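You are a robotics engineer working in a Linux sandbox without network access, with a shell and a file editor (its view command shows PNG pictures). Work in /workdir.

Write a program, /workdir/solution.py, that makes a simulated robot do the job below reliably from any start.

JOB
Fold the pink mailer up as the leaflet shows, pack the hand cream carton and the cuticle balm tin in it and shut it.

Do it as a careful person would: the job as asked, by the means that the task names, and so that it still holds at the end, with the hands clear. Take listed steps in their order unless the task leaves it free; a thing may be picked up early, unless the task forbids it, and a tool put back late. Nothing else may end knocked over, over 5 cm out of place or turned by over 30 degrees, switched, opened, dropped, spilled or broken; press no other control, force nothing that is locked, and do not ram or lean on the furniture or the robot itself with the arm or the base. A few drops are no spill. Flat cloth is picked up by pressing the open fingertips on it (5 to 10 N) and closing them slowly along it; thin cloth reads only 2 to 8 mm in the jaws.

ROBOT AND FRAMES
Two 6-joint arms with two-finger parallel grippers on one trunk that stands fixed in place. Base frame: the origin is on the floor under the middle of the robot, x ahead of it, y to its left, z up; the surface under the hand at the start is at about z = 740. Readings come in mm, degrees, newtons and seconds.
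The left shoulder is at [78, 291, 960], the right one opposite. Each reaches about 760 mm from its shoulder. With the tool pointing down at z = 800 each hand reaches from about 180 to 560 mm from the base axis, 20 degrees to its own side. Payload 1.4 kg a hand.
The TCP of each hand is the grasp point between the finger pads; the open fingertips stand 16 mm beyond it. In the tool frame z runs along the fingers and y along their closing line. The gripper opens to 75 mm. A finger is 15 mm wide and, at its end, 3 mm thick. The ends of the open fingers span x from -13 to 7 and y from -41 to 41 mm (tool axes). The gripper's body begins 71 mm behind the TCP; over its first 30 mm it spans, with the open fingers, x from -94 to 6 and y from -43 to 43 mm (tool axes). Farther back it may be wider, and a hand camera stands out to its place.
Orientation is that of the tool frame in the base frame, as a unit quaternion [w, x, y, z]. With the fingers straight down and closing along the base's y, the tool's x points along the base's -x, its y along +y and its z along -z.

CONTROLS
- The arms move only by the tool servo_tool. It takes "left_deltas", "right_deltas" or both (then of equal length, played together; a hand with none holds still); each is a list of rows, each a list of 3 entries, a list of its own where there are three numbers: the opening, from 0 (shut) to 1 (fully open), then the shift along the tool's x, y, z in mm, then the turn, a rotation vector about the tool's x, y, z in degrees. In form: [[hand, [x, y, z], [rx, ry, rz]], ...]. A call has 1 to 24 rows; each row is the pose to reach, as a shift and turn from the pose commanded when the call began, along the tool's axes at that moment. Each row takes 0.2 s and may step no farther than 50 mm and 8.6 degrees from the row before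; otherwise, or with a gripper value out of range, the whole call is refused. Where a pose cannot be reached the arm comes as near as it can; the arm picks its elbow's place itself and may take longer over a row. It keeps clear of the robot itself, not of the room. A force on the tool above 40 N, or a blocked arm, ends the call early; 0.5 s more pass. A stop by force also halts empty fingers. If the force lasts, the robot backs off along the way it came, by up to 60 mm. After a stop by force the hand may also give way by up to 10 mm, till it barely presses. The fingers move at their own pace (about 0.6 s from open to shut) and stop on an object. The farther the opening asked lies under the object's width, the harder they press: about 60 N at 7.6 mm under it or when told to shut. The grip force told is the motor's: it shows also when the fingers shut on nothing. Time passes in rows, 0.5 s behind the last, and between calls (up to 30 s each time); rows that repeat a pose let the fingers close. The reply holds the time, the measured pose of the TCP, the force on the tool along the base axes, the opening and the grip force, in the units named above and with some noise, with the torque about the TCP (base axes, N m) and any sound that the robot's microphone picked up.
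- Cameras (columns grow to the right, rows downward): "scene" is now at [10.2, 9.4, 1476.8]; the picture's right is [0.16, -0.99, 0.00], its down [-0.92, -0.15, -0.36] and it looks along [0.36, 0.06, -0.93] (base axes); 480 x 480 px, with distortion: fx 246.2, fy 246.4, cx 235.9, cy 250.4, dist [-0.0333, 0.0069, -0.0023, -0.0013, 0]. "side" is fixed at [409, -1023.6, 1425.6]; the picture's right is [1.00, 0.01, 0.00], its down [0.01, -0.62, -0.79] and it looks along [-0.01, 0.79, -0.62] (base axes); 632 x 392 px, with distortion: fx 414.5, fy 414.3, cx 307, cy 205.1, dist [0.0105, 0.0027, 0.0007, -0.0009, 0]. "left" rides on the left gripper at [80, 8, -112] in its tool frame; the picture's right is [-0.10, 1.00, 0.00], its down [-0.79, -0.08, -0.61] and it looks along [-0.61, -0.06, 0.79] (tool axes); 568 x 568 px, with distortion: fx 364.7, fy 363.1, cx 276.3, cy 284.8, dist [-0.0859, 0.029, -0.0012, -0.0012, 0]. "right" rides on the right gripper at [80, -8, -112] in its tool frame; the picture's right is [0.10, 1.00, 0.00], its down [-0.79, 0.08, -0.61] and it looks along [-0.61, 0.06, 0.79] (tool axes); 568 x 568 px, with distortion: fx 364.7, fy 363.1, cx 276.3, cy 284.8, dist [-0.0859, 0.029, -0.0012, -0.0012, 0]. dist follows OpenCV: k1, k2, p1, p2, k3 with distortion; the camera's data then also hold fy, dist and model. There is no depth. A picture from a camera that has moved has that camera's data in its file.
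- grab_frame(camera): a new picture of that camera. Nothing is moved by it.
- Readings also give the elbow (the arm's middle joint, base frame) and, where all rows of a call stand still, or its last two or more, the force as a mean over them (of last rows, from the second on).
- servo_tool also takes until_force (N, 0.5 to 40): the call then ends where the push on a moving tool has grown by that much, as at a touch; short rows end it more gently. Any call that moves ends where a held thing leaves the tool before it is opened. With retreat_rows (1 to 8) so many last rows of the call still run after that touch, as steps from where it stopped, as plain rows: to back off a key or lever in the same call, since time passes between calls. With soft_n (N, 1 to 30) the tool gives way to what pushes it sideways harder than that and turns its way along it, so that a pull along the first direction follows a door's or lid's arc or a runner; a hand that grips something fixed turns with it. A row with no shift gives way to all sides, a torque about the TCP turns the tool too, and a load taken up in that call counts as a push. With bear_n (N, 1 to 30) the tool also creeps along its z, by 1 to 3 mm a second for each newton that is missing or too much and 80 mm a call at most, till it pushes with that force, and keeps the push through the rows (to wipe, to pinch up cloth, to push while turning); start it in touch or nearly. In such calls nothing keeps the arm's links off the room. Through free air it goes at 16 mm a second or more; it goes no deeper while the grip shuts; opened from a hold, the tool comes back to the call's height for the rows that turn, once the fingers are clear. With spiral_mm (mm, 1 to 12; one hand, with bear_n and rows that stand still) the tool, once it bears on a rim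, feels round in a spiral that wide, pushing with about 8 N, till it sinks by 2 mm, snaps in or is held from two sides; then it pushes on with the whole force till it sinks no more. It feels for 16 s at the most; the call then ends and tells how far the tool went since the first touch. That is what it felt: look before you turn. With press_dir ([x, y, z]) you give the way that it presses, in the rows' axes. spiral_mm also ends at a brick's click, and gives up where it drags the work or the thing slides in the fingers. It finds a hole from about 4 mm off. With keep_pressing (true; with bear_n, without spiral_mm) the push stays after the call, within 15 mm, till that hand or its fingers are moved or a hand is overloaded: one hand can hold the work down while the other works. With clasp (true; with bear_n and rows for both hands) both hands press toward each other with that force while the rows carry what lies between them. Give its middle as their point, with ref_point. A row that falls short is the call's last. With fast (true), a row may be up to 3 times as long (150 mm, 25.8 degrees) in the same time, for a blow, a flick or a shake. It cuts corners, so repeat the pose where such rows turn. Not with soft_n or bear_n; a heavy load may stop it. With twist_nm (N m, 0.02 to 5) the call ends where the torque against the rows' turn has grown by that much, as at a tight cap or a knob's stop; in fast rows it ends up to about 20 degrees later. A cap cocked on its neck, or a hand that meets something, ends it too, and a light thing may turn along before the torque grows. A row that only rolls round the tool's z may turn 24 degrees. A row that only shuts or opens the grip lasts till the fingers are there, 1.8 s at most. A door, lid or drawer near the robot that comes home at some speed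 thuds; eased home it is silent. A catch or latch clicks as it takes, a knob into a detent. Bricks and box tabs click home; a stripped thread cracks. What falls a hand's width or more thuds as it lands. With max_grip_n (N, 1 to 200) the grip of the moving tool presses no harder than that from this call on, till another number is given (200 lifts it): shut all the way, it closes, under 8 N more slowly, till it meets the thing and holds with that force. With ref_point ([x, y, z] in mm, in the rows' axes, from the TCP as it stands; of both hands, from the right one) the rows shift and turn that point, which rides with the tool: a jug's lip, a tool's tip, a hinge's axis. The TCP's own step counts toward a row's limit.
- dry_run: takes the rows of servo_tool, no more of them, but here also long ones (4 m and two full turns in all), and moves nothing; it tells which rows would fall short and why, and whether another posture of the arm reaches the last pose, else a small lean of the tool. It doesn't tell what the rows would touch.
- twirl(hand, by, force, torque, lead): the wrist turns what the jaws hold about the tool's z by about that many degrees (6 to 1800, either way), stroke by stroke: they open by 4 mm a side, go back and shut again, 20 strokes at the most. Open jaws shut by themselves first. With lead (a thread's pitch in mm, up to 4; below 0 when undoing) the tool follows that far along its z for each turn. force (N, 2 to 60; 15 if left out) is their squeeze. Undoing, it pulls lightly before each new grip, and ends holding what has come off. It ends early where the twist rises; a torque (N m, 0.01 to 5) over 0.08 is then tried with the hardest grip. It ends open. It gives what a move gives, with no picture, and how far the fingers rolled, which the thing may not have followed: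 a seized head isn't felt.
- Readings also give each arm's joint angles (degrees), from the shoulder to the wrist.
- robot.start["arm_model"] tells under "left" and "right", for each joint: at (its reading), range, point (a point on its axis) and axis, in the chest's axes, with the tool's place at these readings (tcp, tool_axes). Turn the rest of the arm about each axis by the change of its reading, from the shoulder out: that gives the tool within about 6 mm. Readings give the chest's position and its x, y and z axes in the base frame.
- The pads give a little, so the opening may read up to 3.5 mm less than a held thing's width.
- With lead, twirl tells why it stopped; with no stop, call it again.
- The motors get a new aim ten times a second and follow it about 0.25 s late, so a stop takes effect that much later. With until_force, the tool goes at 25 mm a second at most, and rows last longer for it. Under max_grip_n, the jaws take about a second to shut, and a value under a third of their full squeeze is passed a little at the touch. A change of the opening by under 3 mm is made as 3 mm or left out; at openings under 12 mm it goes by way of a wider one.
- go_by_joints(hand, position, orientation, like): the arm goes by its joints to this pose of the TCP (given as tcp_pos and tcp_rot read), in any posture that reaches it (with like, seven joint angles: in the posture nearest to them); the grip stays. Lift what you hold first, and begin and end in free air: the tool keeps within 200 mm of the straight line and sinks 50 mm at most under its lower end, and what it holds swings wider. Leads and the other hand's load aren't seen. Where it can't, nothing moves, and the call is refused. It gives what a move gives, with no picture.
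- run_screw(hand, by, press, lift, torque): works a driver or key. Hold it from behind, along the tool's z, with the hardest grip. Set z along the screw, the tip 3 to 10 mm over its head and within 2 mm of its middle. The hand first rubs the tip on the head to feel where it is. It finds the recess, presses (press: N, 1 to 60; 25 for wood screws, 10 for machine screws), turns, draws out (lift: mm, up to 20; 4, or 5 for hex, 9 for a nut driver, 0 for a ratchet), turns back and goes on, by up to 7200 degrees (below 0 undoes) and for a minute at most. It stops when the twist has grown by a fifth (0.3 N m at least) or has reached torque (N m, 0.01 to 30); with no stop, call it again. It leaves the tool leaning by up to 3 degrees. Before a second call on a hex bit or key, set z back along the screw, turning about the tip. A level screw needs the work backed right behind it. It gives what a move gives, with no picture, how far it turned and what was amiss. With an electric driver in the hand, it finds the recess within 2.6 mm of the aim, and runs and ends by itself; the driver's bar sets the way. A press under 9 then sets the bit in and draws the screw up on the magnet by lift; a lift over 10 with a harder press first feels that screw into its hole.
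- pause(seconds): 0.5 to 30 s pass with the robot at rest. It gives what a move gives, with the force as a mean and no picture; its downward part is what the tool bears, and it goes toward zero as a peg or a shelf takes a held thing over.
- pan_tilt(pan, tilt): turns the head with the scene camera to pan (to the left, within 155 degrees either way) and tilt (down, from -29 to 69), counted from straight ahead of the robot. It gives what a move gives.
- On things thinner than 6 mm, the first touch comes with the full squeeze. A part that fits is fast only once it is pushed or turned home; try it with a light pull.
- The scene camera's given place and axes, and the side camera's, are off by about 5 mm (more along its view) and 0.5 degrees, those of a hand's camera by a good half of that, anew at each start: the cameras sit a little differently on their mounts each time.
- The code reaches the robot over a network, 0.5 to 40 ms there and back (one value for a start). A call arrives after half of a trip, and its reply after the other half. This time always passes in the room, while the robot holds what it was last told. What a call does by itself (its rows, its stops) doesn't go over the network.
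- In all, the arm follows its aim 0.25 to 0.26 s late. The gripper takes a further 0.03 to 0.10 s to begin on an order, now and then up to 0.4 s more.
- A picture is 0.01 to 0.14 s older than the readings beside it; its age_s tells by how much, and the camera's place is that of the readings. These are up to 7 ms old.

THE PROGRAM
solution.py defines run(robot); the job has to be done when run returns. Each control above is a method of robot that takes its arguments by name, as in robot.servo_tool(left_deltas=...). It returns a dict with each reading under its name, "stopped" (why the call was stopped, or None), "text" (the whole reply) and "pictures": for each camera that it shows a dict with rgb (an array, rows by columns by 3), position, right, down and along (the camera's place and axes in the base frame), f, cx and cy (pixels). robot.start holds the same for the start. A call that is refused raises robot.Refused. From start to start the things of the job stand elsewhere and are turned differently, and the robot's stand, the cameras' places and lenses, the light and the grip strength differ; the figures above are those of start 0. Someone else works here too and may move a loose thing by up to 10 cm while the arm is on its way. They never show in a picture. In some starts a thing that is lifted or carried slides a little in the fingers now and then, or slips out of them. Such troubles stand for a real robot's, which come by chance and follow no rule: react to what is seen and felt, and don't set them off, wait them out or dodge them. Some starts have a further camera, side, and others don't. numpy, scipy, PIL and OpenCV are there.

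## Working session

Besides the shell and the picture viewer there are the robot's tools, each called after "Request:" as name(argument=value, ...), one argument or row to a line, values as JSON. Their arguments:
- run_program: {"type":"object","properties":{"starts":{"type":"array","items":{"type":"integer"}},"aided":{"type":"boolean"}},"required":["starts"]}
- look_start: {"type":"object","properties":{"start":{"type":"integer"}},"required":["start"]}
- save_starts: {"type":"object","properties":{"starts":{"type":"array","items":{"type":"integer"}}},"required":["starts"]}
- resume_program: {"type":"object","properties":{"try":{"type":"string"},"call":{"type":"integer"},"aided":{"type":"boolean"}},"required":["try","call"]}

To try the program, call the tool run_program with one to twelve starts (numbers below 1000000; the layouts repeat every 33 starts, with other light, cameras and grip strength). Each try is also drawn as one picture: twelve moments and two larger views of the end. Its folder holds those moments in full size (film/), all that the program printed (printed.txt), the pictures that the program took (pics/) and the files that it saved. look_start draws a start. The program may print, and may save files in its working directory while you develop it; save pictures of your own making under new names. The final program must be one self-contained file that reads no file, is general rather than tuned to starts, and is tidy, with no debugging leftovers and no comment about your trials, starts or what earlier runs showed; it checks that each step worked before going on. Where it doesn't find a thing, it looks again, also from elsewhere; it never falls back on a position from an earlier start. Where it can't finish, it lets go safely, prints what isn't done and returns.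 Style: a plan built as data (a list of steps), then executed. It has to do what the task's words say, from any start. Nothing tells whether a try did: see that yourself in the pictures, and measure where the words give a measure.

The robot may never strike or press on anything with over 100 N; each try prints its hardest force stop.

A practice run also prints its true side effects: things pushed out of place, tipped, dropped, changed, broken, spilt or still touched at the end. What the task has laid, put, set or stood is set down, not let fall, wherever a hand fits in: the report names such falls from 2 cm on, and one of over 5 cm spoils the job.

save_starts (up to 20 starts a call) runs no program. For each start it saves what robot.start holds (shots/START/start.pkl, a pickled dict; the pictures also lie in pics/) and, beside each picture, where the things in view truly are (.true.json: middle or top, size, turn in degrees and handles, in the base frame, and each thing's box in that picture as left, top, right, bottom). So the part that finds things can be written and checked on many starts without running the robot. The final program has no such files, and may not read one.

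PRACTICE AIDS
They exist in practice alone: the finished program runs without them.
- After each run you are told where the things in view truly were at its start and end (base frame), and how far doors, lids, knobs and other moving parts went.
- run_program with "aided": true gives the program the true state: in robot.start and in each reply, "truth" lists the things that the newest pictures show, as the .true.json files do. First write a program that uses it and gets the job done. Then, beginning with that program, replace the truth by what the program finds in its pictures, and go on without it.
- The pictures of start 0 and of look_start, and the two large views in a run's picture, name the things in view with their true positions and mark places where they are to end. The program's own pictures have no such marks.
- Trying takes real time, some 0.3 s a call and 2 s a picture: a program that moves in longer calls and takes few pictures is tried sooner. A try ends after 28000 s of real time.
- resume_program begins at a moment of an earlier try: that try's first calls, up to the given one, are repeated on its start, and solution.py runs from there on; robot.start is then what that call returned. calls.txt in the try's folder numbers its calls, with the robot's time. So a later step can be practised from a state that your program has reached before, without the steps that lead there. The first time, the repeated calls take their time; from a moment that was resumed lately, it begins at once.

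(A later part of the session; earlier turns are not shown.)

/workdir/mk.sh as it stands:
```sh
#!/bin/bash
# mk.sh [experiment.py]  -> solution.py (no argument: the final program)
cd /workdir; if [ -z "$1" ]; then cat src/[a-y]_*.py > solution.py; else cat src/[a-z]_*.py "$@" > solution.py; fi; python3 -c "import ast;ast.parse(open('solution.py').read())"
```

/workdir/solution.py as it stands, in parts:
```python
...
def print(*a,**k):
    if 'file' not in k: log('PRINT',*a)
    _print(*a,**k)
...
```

```bash
cd /workdir && cat src/j_pack.py src/k_lid.py src/y_plan.py
```

```text
# ============================================================================================================== packing

def tilted(direction, tilt):
    """The tool with its jaws across that direction and its tip leading along it."""
    return tool_axes(heading(direction) * sin(tilt) - UP * cos(tilt), -heading(direction))


def can_stand(arm, point, tool):
    """Whether the hand can come down on that point, and go up from it."""
    postures = (arm.solve(point + z * UP + out * arm.outward(point), tool) for z, out in product((0, 45), (-5, 3)))
    return clear_of_plate(point, tool, 18) and all(q is not None and q[3] < 85 and abs(q[5]) < 112 for q in postures)


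def hand_for(pose):
    return 'left' if pose[1] > 0 else 'right'


Grasp = namedtuple('Grasp', 'direction tilt short')     # short is how far before the thing's middle it is taken
Load = namedtuple('Load', 'hand thing tip tool')        # what a hand carries, and the pose in which it took it


def grasps(job, thing, tilts, shorts=(0,)):
    """The ways in which the nearer hand can take the thing."""
    pose = job.things[thing.name]
    arm, point = job.bot.arm[hand_for(pose)], frame_at(pose).origin
    outward = bearing(arm.outward(point))
    directions = (pose[2], pose[2] + 180) if thing is CARTON else outward + np.array([0, -45, 45, -90, 90])
    directions = sorted(directions, key=lambda direction: abs(wrap(direction - outward)))
    return (Grasp(direction, tilt, short) for short, tilt, direction in product(shorts, tilts, directions)
            if can_stand(arm, point - short * heading(direction), tilted(direction, tilt)))


def from_work(job, points):
    """How far points lie from the way that the mailer's middle has yet to go."""
    way = np.r_[np.linspace(job.box.point(*MIDDLE)[:2], [job.depth, 0], 12), [[job.depth + 105, 0]]]
    return np.linalg.norm(np.asarray(points)[..., None, :2] - way, axis=-1).min(-1)


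def in_box(job, thing):
    if thing.name not in job.things or not side_locked(job, 'left'):
        return False
    u, v, _ = job.box.local(frame_at(job.things[thing.name]).origin)
    return abs(u) < SIDE_WALL and abs(v) < WALL


def packed(job, thing):
    return thing.name in job.packed


def ready(job, thing):
    """Whether the thing is in the box, or lies out of the way where it can be taken as the box needs it."""
    return packed(job, thing) or in_box(job, thing) or (
        thing.name in job.things and from_work(job, job.things[thing.name]) > 325
        and any(grasps(job, thing, [PACK_TILT])))


def look_into_box(job, hand, thing):
    """The thing's pose on the box's floor, and how well the hand's camera sees it there from above."""
    box, k = job.box, SIDE[hand]
    job.bot.move({hand: [job.bot.via(hand, box.point(k * 10, -45, 135), box.tool([0, .15, -1], [k, 0, 0]), 75)]})
    return search_thing(job.refine(hand), job.bench, thing, job.state[:3], 75, CARD)


def look_at(job, hand, thing, pose):
    """The thing's pose on the bench near this one, and how well the hand's camera sees it there from above."""
    arm, point = job.bot.arm[hand], np.r_[max(pose[0], 215), pose[1], TABLE]
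    for roll, lean in product((0, 45, -45, 90, -90), (0, -15)):
        tool = arm.eased(point + 100 * UP, arm.radial(point, lean) @ turn(UP, roll))
        if all(arm.solve(point - far * tool[:, 2] - 8 * arm.outward(point), tool) is not None for far in (90, 130)):
            break
    job.bot.move({hand: [job.bot.via(hand, point - 110 * tool[:, 2], tool, 75)]})
    return search_thing(job.view(hand), job.bench, thing, pose, 120)


def sight_thing(job, hand, thing):
    """Take the thing's pose from close by."""
    inside, pose = in_box(job, thing), job.things.pop(thing.name)
    seen, score = look_into_box(job, hand, thing) if inside else look_at(job, hand, thing, pose)
    if score < .4:
        raise Trouble(f'the {thing.name} is not where it was seen')
    job.things[thing.name] = seen
    if length(seen[:2] - pose[:2]) > 22:
        raise Trouble(f'the {thing.name} lies elsewhere than it was seen')
    return seen


def seek_thing(job, thing):
    """Look for the thing with the scene camera, then in the box, then all over the bench with the hands' cameras."""
    def sightings():
        job.park()
        yield search_bench(job.view('scene'), job.bench, thing)
        if side_locked(job, 'left'):
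            yield look_into_box(job, 'left', thing)
        for hand in HANDS:
            for y, roll in product((480, 260), (0, 85, -85)):
                point = np.array([350, -SIDE[hand] * y, TABLE + 270])
                tool = job.bot.arm[hand].radial(point, 0) @ turn(UP, roll)
                job.bot.move({hand: [job.bot.via(hand, point, tool, 75)]})
                yield search_bench(job.view(hand), job.bench, thing)
            job.park([hand])

    pose = next((pose for pose, score in sightings() if score > .45), None)
    if pose is None:
        raise Trouble(f'the {thing.name} is not in sight')
    job.things[thing.name] = pose


def pick(job, thing, direction, tilt, short):
    """Feel for the ground beside the thing and take it by its sides; gives the hand and its height in the grip."""
    bot, hand = job.bot, hand_for(job.things[thing.name])
    pose = sight_thing(job, hand, thing)
    if thing is CARTON:
        direction += wrap(2 * (pose[2] - direction)) / 2
    point, tool = frame_at(pose).origin - short * heading(direction), tilted(direction, tilt)
    bot.move({hand: [bot.via(hand, point + 115 * UP - 45 * heading(direction), tool, min(75, thing.width + 26)),
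                     bot.via(hand, point + 78 * UP, tool)]})
    for z in (32, 16):
        bot.move({hand: [Way(point + z * UP, tool, rows=2)]})
        bot.settle(hand)
    bot.move({hand: [Way(point + 2 * UP, push=-2.5 * UP, rows=10), Way()]})
    touch = bot.tip(hand)[0][2] - TABLE
    bot.move({hand: [Way(point + (touch + 3) * UP, push=NO_PUSH), Way(width=0, rows=6)]}, grip=25)
    if not 15 < bot.opening(hand) < thing.width + 4:
        raise Trouble(f'the grip missed the {thing.name}')
    del job.things[thing.name]
    bot.carrying = Load(hand, thing, *bot.aim[hand])
    return hand, bot.tip(hand)[0][2] - TABLE - touch + 4


def set_down(bot, point, spare):
    """Lower the load till it stands, with the fingertips at that point, and let it go."""
    hand, thing = bot.carrying[:2]
    bot.move({hand: [Way(point + 12 * UP)]}, step=20)
    bot.settle(hand)
    bot.move({hand: [Way(point, push=-2 * UP, rows=3), Way()]})
    bot.carrying = None
    bot.move({hand: [Way(width=thing.width + spare, push=NO_PUSH, rows=3), Way(point + 32 * UP)]}, step=25)


def put_back(bot):
    """Set the load down where it was taken."""
    hand, _, tip, tool = bot.carrying
    here = bot.tip(hand)[0]
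    high = np.r_[here[:2], max(here[2], TABLE + 90)]
    bot.move({hand: [Way(high, push=NO_PUSH), Way(tip + 85 * UP, tool, free=True)]}, step=20)
    set_down(bot, tip, 8)


def waiting_place(job, thing, tilt):
    """A bare spot out of the way, and a direction, in which the thing can be set down and taken again."""
    hand = hand_for(job.things[thing.name])
    arm, points = job.bot.arm[hand], map_points()[::5, ::5].reshape(-1, 3)
    others = [pose[:2] for name, pose in job.things.items() if name != thing.name] + [np.zeros(2)]
    points = points[(job.bench.room(points) > 65) & (job.bench.gap(points) > 130) & (from_work(job, points) > 360)
                    & (np.linalg.norm(points[:, None, :2] - others, axis=2).min(1) > 140)]
    for point in sorted(points, key=lambda p: length(p[:2] - [390, -SIDE[hand] * 400]))[:30]:
        for direction in bearing(arm.outward(point)) + np.array([0, -45, 45, -90, 90]):
            if all(can_stand(arm, point, tilted(direction, t)) for t in (tilt, PACK_TILT)):
                return point, direction
    raise Trouble(f'there is no place for the {thing.name}')


def reaching(arm, point):
    """The tool, tilted as the arm needs to bring the fingertips to a point far off or close to the robot."""
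    tools = [tilted(bearing(arm.outward(point)), tilt) for tilt in (35, 45, 50, 55, 10, -20)]
    tools += [tilted(0, tilt) @ turn(UP, roll) for tilt in (-25, -35, -45) for roll in (0, 90, -90, 60, -60)]
    for tool in tools:
        if clear_of_plate(point, tool, 8) and all(
                arm.solve(point + z * UP + out * arm.outward(point), tool) is not None for z, out in ((0, 5), (30, 0))):
            return tool
    raise Trouble(f'{point.round()} is out of reach')


def slide_thing(job, thing):
    """Draw a thing that lies close to the robot, or far off, to where the arm can take it, under the fingertips."""
    bot, hand = job.bot, hand_for(job.things[thing.name])
    arm, lying = bot.arm[hand], frame_at(sight_thing(job, hand, thing))
    way = heading(0) if lying.origin[0] < 280 else -arm.outward(lying.origin)
    inner = np.maximum(np.abs(thing.outline).max(0) - 22, 0)
    spot = lying.point(*np.clip(50 * (way @ lying.axes)[:2], -inner, inner), thing.height + 4)
    spot -= 19 * way                    # tilted fingers touch with their leading corner, and slip on a little
    spot[0] = max(spot[0], 178)
    spot += max(0, arm.reach(spot) - 700) * way
    tool, end = reaching(arm, spot), spot + 60 * way
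    bot.move({hand: [bot.via(hand, spot + 60 * UP + 25 * way, tool, 0), Way(spot + 27 * UP, tool, rows=4)]})
    del job.things[thing.name]
    bot.settle(hand)
    bot.move({hand: press(spot, tool, 5)[1:] + [Way(end, arm.eased(end, tool), push=3 * way - 5 * UP)]}, step=15)
    bot.move({hand: rise(bot, hand, 60)})


def turn_carton(job, thing):
    """Push one end of a carton that lies crosswise, so that it turns to point at the arm."""
    bot, hand = job.bot, hand_for(job.things[thing.name])
    arm, point = bot.arm[hand], frame_at(job.things[thing.name]).origin
    outward, tool = bearing(arm.outward(point)), reaching(arm, point + 48 * arm.outward(point) + 11 * UP)
    pose = sight_thing(job, hand, thing)
    askew = wrap(2 * (pose[2] - outward)) / 2
    pivot, last = frame_at(pose).origin - 40 * heading(outward + askew), askew - np.sign(askew) * 38
    path = [pivot + turn(UP, outward + angle) @ [72, np.sign(askew) * gap, 11]
            for angle, gap in ((askew, 45), (askew, 21), ((askew + last) / 2, 21), (last, 21), (last, 35))]
    bot.move({hand: [bot.via(hand, path[0] + 60 * UP, tool, 0), Way(path[0] + 30 * UP, tool), Way(path[0] + 4 * UP)]})
    del job.things[thing.name]
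    bot.settle(hand)
    bot.move({hand: [Way(p) for p in path[1:]]
              + [Way(path[-1] + 40 * UP), bot.via(hand, point + 130 * UP, tool)]}, step=12)


def put_aside(job, thing):
    """Move the thing out of the mailer's way, to where it can be taken later."""
    if thing.name not in job.things:
        return seek_thing(job, thing)
    grasp = next(grasps(job, thing, (20, 35, 5, 45, -10, -25, 50), (0, 28) if thing is CARTON else (0,)), None)
    if grasp is None:
        pose = job.things[thing.name]
        reach = job.bot.arm[hand_for(pose)].reach(frame_at(pose).origin)
        (turn_carton if thing is CARTON and 260 < reach < 630 else slide_thing)(job, thing)
        return seek_thing(job, thing)
    point, direction = waiting_place(job, thing, grasp.tilt)
    hand, z = pick(job, thing, *grasp)
    bot, tool, tip = job.bot, tilted(direction, grasp.tilt), point - grasp.short * heading(direction) + z * UP
    bot.move({hand: [Way(bot.aim[hand][0] + 15 * UP), Way(tip + 15 * UP, tool, free=True)]}, step=20)
    set_down(bot, tip, 20)
    pose, score = look_at(job, hand, thing, np.r_[point[:2], direction])
    if score > .4:
        job.things[thing.name] = pose


def pack(job, thing):
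    """Take the thing over the wall and set it on the box's floor, clear of where the wings and the tuck flap go."""
    bot, box, along, inside = job.bot, job.box, job.state[2] + 90, in_box(job, thing)
    hand, z = pick(job, thing, *(Grasp(along, PACK_TILT, 0) if inside else next(grasps(job, thing, [PACK_TILT]))))
    tip, tool = bot.aim[hand][0], tilted(along, PACK_TILT)
    if inside:
        bot.move({hand: [Way(tip + 12 * UP), Way(box.point(thing.u, 2, z + 15), tool)]}, step=15)
    else:
        bot.move({hand: [Way(tip + 35 * UP), Way(box.point(SIDE[hand] * 175, -60, z + 90), tool, free=True),
                         Way(box.point(thing.u, -60, z + 90))]})
        job.refine(hand)
        box = job.box
        bot.move({hand: [Way(box.point(thing.u, -30, z + 82)), Way(box.point(thing.u, 1, z + 75), rows=3)]})
        bot.settle(hand)
    set_down(bot, box.point(thing.u, 3, z + CARD), 8)
    bot.move({hand: [Way(box.point(thing.u, -5, 80)), Way(box.point(thing.u, -50, 120))]}, step=25)
    pose, score = look_into_box(job, hand, thing)
    if score > .4:
        u, v, _ = np.transpose([job.box.local(frame_at(pose).point(*corner, 0)) for corner in thing.outline])
        if np.abs(u).max() < 78 and v.min() > -50 and v.max() < 60:
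            job.packed.add(thing.name)
        else:
            job.things[thing.name] = pose


# ============================================================================================================== the lid

TUCKED = 70                 # the lid rests farther down than this only with its tuck flap behind the front wall


def hold_ridge(job, hand, back, v=-12):
    """Pin the box down by a side wall, outside the lid's way: one fingertip on its ridge and the other beside it."""
    bot, k, tool = job.bot, SIDE[hand], job.box.tool([-.6 * SIDE[hand], back, -1], [0, -1, 0])
    bot.move({hand: [bot.via(hand, job.box.point(k * 125, -40, 120), tool)]})
    job.refine(hand)
    out = job.box.vector(k, 0, 0)
    tip = job.box.point(k * 89, v, 67) - 6 * tool[:, 0] + 4 * across(tool, out)
    bot.move({hand: [Way(tip + 18 * UP, tool, 8, rows=5)]})
    bot.settle(hand)
    bot.move({hand: [Way(tip, rows=3), Way(push=-18 * UP - 1.5 * out)]})


def fold_wing(job, hand):
    """Break a wing's crease in a pinch, which spares the lid's; then push it well past square and hold it there."""
    bot, name = job.bot, f'{hand} wing'
    hold_ridge(job, OTHER[hand], .65)
    wing = Swing(job, hand, name, (SIDE[hand] * 82, TUCK - LID + 50), WING_LEAN)

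    def pinch(angle, radius, width, rows=1):
        tip, out = wing.hinge + radius * wing.ray(angle) + (4 + max(0, radius - 25) * .6) * UP, wing.ray(max(angle, 12))
        return Way(tip, bot.arm[hand].eased(tip, tool_axes(-out - UP, out)), width, rows=rows)

    first = job.angle(name)
    job.expect({name: 95})
    if first < 20:
        bot.move({hand: [pinch(12, 110, 45)._replace(free=True), pinch(5, 70, 45), pinch(0, 22, 45),
                         pinch(5, 22, 0, 4)]}, grip=25)
        bot.move({hand: [pinch(angle, 22, 0) for angle in (25, 45, 62)] + [Way(rows=3)]}, step=20)
        bot.move({hand: [Way(width=50, rows=3), pinch(45, 90, 50)]})
    bot.move({hand: [wing.behind(20, 100)._replace(free=True), wing.behind(0, 72), wing.behind(5, 46)]})
    bot.move({hand: wing.round(42, 160)}, step=20)
    bot.wait(8)
    bot.move({hand: wing.back(42, 160) + [wing.behind(45, 100), job.lookout(hand)]}, step=20)
    bot.move({OTHER[hand]: let_up(bot, OTHER[hand], 70)})


def on_tuck(job, lid, tuck, u, along, off=0):
    """A point `off` outside the tuck flap's middle plane, `along` from its crease; and the flap's inward normal."""
    flap = panel_frames(changed(job.state, {'lid': lid, 'tuck': tuck}))['tuck']
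    return flap.point(u, TUCK + along, CARD / 2 - off), flap.vector(0, 0, 1)


def over_lid(job, hand, back, side):
    """The tool with its jaws fore and aft, leaning back towards the robot and out to the hand's side."""
    k = SIDE[hand]
    return job.box.tool([-k * sin(side), cos(side) * sin(back), -cos(side) * cos(back)], [k, 0, 0])


def fold_tuck(job, hand):
    """Bend the tuck flap forwards in a pinch, then push it past square with the outer finger and hold it there."""
    bot, u, lid, first = job.bot, SIDE[hand] * 10, job.angle('lid'), job.angle('tuck')
    hold_ridge(job, OTHER[hand], .3)

    def pinch(angle, along, width, rows=1):
        tool = over_lid(job, hand, lid + angle, np.interp(lid + angle, [16, 60], [40, 25]))
        return Way(on_tuck(job, lid, angle, u, along)[0], tool, width, rows=rows)

    def bear(lid, angle, back, side, width, moments):
        """The outer fingertip on the flap, with these moments (N mm) about the lid's crease and the flap's."""
        tip, *turned = (on_tuck(job, lid + a, angle + b, u, 36, 2)[0] for a, b in ((0, 0), (1, 0), (0, 1)))
        tool, push = over_lid(job, hand, back, side), np.linalg.lstsq(np.degrees(turned - tip), moments, rcond=1e-3)[0]
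        return Way(tip - across(tool, job.box.vector(0, cos(back), sin(back))) * (width / 2 + 1.5), tool, width, push)

    start = pinch(first + 10, 100, 60)
    bot.move({hand: [bot.via(hand, start.tip + job.box.vector(9 * u, -80, -10), start.tool, 60), start,
                     pinch(first + 5, 70, 60), pinch(first, 32, 60), pinch(first, 32, 0, 5)]}, grip=25)
    job.expect({'tuck': 68, 'lid': lid})
    bot.move({hand: [pinch(angle, 32, 0) for angle in np.linspace(first, 80, 5)[1:]] + [Way(rows=10)]}, step=20)
    bot.move({hand: [bear(lid, 84, 78, 25, 12, (100, 150)), bear(lid, 90, 72, 22, 24, (100, 180))]}, step=10)
    bot.move({hand: [bear(lid + 2, 100, 60, 15, 36, (100, 200)), bear(lid + 5, 113, 50, 15, 36, (120, 240))]}, step=15)
    bot.wait(5)
    tip = bot.aim[hand][0]
    bot.move({hand: [Way(tip + job.box.vector(0, -5, 25), push=NO_PUSH), Way(tip + job.box.vector(0, -30, 50)),
                     Way(tip + job.box.vector(3 * u, -30, 100)), job.lookout(hand)]})
    bot.move({OTHER[hand]: let_up(bot, OTHER[hand], 70)})


def bend_lid(job, hand):
    """Draw the lid forwards from behind, and hold it there till its crease has set."""
    bot, k, first = job.bot, SIDE[hand], job.angle('lid')
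    hold_ridge(job, OTHER[hand], .3, 10)

    def behind(angle, moment=0, off=2, up=0):
        at, inward = on_tuck(job, angle, 0, -k * 25, -24, off + max(0, 16 - angle) * .4)
        tool = bot.arm[hand].eased(at + up * UP, job.box.tool([-.5 * k, .25, -1], [0, -1, 0]))
        return Way(at - 6 * tool[:, 0] + up * UP, tool, 0, inward * moment / (LID - 24))

    above = behind(first, off=12, up=60)
    bot.move({hand: [bot.via(hand, above.tip + job.box.vector(k * 90, -70, 0), above.tool, 0),
                     bot.via(hand, above.tip, above.tool), behind(first, off=9)]})
    job.expect({'lid': 40})
    bot.move({hand: [behind(angle, 200) for angle in np.linspace(first + 5, 68, 6)]}, step=12)
    bot.wait(6)
    bot.move({hand: [behind(55), behind(40, off=5), behind(35, off=10, up=40), job.lookout(hand)]}, step=20)
    bot.move({OTHER[hand]: let_up(bot, OTHER[hand], 70)})


def shut_lid(job, hand):
    """Draw the lid down with the back finger while the front finger steers the tuck flap in, and press it home."""
    bot, k, lid, tuck = job.bot, SIDE[hand], job.angle('lid'), job.angle('tuck')
    hold_ridge(job, OTHER[hand], .3, 10)

    def hook(angle, back, moment=0, width=60, off=2, up=0):
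        """The back finger on the lid, just behind the tuck flap's crease."""
        apex, inward = on_tuck(job, angle, 0, -k * 20, 0, off)
        slope = max(angle, back)
        finger = apex + job.box.vector(0, 21 * sin(slope), up - 21 * cos(slope))
        tip = finger - width / 2 * job.box.vector(0, cos(back), sin(back))
        return Way(tip, over_lid(job, hand, back, 25), width, inward * moment / (LID - 21))

    def vee(angle, flap, along, lid_moment, flap_moment):
        """The back finger on the lid and the front finger on the tuck flap."""
        top, down = on_tuck(job, angle, 0, -k * 20, -22, 2)
        face, inward = on_tuck(job, angle, flap, -k * 20, along, 2)
        u, on_face = job.box.vector(1, 0, 0), flap_moment / along
        on_top = max(0, lid_moment - on_face * (along + LID * cos(flap))) / (LID - 22)
        tool = tool_axes(np.cross(unit(top - face), u) * cos(15) - k * u * sin(15), k * u)
        return Way((top + face) / 2, tool, length(top - face), on_top * down + on_face * inward)

    above = hook(lid, 15, off=10, up=55)
    bot.move({hand: [bot.via(hand, above.tip + job.box.vector(k * 90, -70, 0), above.tool, 60),
                     bot.via(hand, above.tip, above.tool), hook(lid, 8, off=10, up=8)]})
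    bot.settle(hand)
    job.expect({'lid': 90, 'tuck': 90})
    if lid < TUCKED:
        first = max(lid, 48)        # the flap swings in over the front wall only while the lid is under 60 degrees
        bot.move({hand: [hook(max(lid, 44), 4, 60), hook(first, 2, 80, 58)]}, step=8)
        bot.move({hand: [vee(first - 1, tuck + 16, 38, 70, 110), vee(45, 100, 35, 60, 150), vee(45, 119, 33, 60, 190),
                         Way(rows=3), vee(57, 119, 32, 150, 200), vee(68, 115, 30, 220, 200), Way(rows=2),
                         vee(72, 98, 24, 230, 100), hook(74, 16, 230, 40), hook(74, 12, 230)]}, step=15)
    bot.move({hand: [hook(max(lid, 82), 14, 300), hook(91, 16, 800)]}, step=15)
    bot.wait(8)
    short = bot.tip(hand)[0][2] - bot.aim[hand][0][2]
    bot.move({hand: [hook(90, 16), hook(90, 16, up=70)]})
    bot.move({OTHER[hand]: let_up(bot, OTHER[hand], 70)})
    bot.wait(5)
    job.lid_home = short < 6


def shut(job):
    """Whether the lid was felt to go home, and is seen to have stayed there."""
    return job.lid_home and job.angle('lid') > 81


# ================================================================================================================= plan

# A step is tried till it is done, at most `tries` times; before each try, the steps that it needs are seen to.
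Step = namedtuple('Step', 'name action argument done tries needs', defaults=((),))
LIFTED, EAR_IN, PACK_TILT = 23, 70, 35


def at_least(least):
    return lambda job: all(job.angle(name) >= angle for name, angle in least.items())


def walls_upright(job):
    """Whether the long walls stand square, or nearly so once they have been pushed."""
    return min(job.angle('front'), job.angle('back')) > 84 - 8 * job.tries['set the walls upright']


def lies_sideways(job):
    """Whether the blank is in its place for the long walls, or near it once it has been dragged several times."""
    return off_pose(job, sideways_pose(job)) < np.interp(job.tries['lay the blank sideways'], [3, 8], [1, 1.6])


def faces_robot(job):
    """Whether the box is in its place for the sides and the lid; once those are begun, it may be farther off."""
    return off_pose(job, facing_pose(job)) < (1.5 if job.angle('left inner') > 8 else 1)


def build_plan():
    things = (CARTON, TIN)
    aside = tuple(f'put the {thing.name} aside' for thing in things)
    sideways, facing = (*aside, 'lay the blank sideways'), (*aside, 'turn the box to face the robot')
    return [
        Step('find the blank and calibrate', Job.calibrate, (), lambda job: job.bench is not None, 3),
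        *(Step(f'put the {thing.name} aside', put_aside, (thing,), partial(ready, thing=thing), 12)
          for thing in things),
        Step('lay the blank sideways', drag_blank, (), lies_sideways, 10, aside),
        Step('lift the front wall', lift_front, (), at_least({'front': LIFTED}), 6, sideways),
        Step('lift the tuck flap', lift_tuck, (), at_least({'tuck': LIFTED}), 6, aside),
        Step('raise the back wall', raise_back, (), at_least({'back': 33}), 4, aside),
        Step('fold the front and the back wall up', fold_walls, (), at_least({'front': 72, 'back': 72}), 4, aside),
        Step('turn the box to face the robot', place_box, (), faces_robot, 10, aside),
        *(Step(f'lift the {hand} side', lift_side, (hand,), at_least({f'{hand} inner': LIFTED}), 6, facing)
          for hand in HANDS),
        *(Step(f'fold the {hand} ears in', fold_ears, (hand,),
               at_least({f'{hand} front ear': EAR_IN, f'{hand} back ear': EAR_IN}), 4, facing) for hand in HANDS),
        Step('set the walls upright', nudge_walls, ('left',), walls_upright, 3, facing),
        *(Step(f'raise the {hand} side', raise_side, (hand,), at_least({f'{hand} outer': 35}), 4, facing)
          for hand in HANDS),
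        *(Step(f'roll the {hand} side in', roll_side, (hand,), partial(side_locked, hand=hand), 4,
               (*facing, f'fold the {hand} ears in', f'raise the {hand} side')) for hand in HANDS),
        *(Step(f'pack the {thing.name}', pack, (thing,), partial(packed, thing=thing), 6, facing) for thing in things),
        *(Step(f'fold the {hand} wing', fold_wing, (hand,), at_least({f'{hand} wing': 86}), 4, facing)
          for hand in HANDS),
        Step('fold the tuck flap', fold_tuck, ('left',), at_least({'tuck': 56}), 4, facing),
        Step('bend the lid forwards', bend_lid, ('left',), at_least({'lid': 28}), 5, facing),
        Step('shut the lid', shut_lid, ('left',), shut, 4, (*facing, 'fold the tuck flap', 'bend the lid forwards')),
    ]


PLAN = build_plan()


def back_off(job):
    """Let go and draw the hands back out of the work."""
    bot = job.bot
    if bot.carrying and bot.opening(bot.carrying.hand) > 15:
        with suppress(Trouble):
            put_back(bot)
    bot.carrying = None
    for hand in sorted(HANDS, key=lambda hand: -bot.tip(hand)[0][2]):
        tip, tool = bot.tip(hand)
        width = min(75, bot.opening(hand) + 20) if bot.opening(hand) > 1.5 or tip[2] > TABLE + 90 else 0
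        ways = [Way(tip, tool, width, NO_PUSH, 3), Way(tip - 50 * tool[:, 2]),
                bot.via(hand, tip - 50 * tool[:, 2] + 80 * UP, tool)]
        for way in ways if tip[2] < TABLE + 185 or bot.opening(hand) < 70 else []:
            with suppress(Trouble):
                bot.move({hand: [way]}, step=20)


def attempt(job, step):
    job.tries[step.name] += 1
    try:
        step.action(job, *step.argument)
    except Trouble as trouble:
        print(f'{step.name}: {trouble}')
        back_off(job)
    if job.bench is not None:
        try:
            job.look()
        except Trouble as trouble:
            print(f'after "{step.name}": {trouble}')
            back_off(job)
            job.look_again()


def achieve(job, step):
    while not step.done(job):
        if job.tries[step.name] >= step.tries:
            raise Trouble(f'could not {step.name}')
        for need in (other for other in PLAN if other.name in step.needs):
            achieve(job, need)
        attempt(job, step)


def run(robot):
    job, undone = Job(robot), list(PLAN)
    try:
        while undone:
            achieve(job, undone[0])
            undone.pop(0)
    except Exception as trouble:
        print(f'Stopped: {trouble}. Not done: {"; ".join(step.name for step in undone)}.')
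        back_off(job)
    with suppress(Trouble):
        job.park()
```

```bash
cd /workdir && ./mk.sh && cp solution.py dev/v105.py && cp -r src dev/src105 && python3 - <<'E'
import ast,re
s=open('solution.py').read()
t=ast.parse(s)
names=set()
for n in ast.walk(t):
    if isinstance(n,(ast.FunctionDef,ast.ClassDef)): names.add(n.name)
    if isinstance(n,ast.Name) and isinstance(n.ctx,ast.Store): names.add(n.id)
    if isinstance(n,ast.Attribute) and isinstance(n.ctx,ast.Store): names.add(n.attr)
    if isinstance(n,ast.alias): names.add(n.asname or n.name)
print([n for n in names if len(re.findall(r'\b'+re.escape(n)+r'\b',s))<2])
# unused locals
for f in ast.walk(t):
    if isinstance(f,ast.FunctionDef):
        st={n.id for n in ast.walk(f) if isinstance(n,ast.Name) and isinstance(n.ctx,ast.Store)}|{a.arg for a in f.args.args}
        ld={n.id for n in ast.walk(f) if isinstance(n,ast.Name) and isinstance(n.ctx,ast.Load)}
        if st-ld-{'_','self'}: print(f.name, st-ld-{'_','self'})
print(len(s.splitlines()), 'truth' in s, 'open(' in s)
E
```

```text
[]
2035 False False
```

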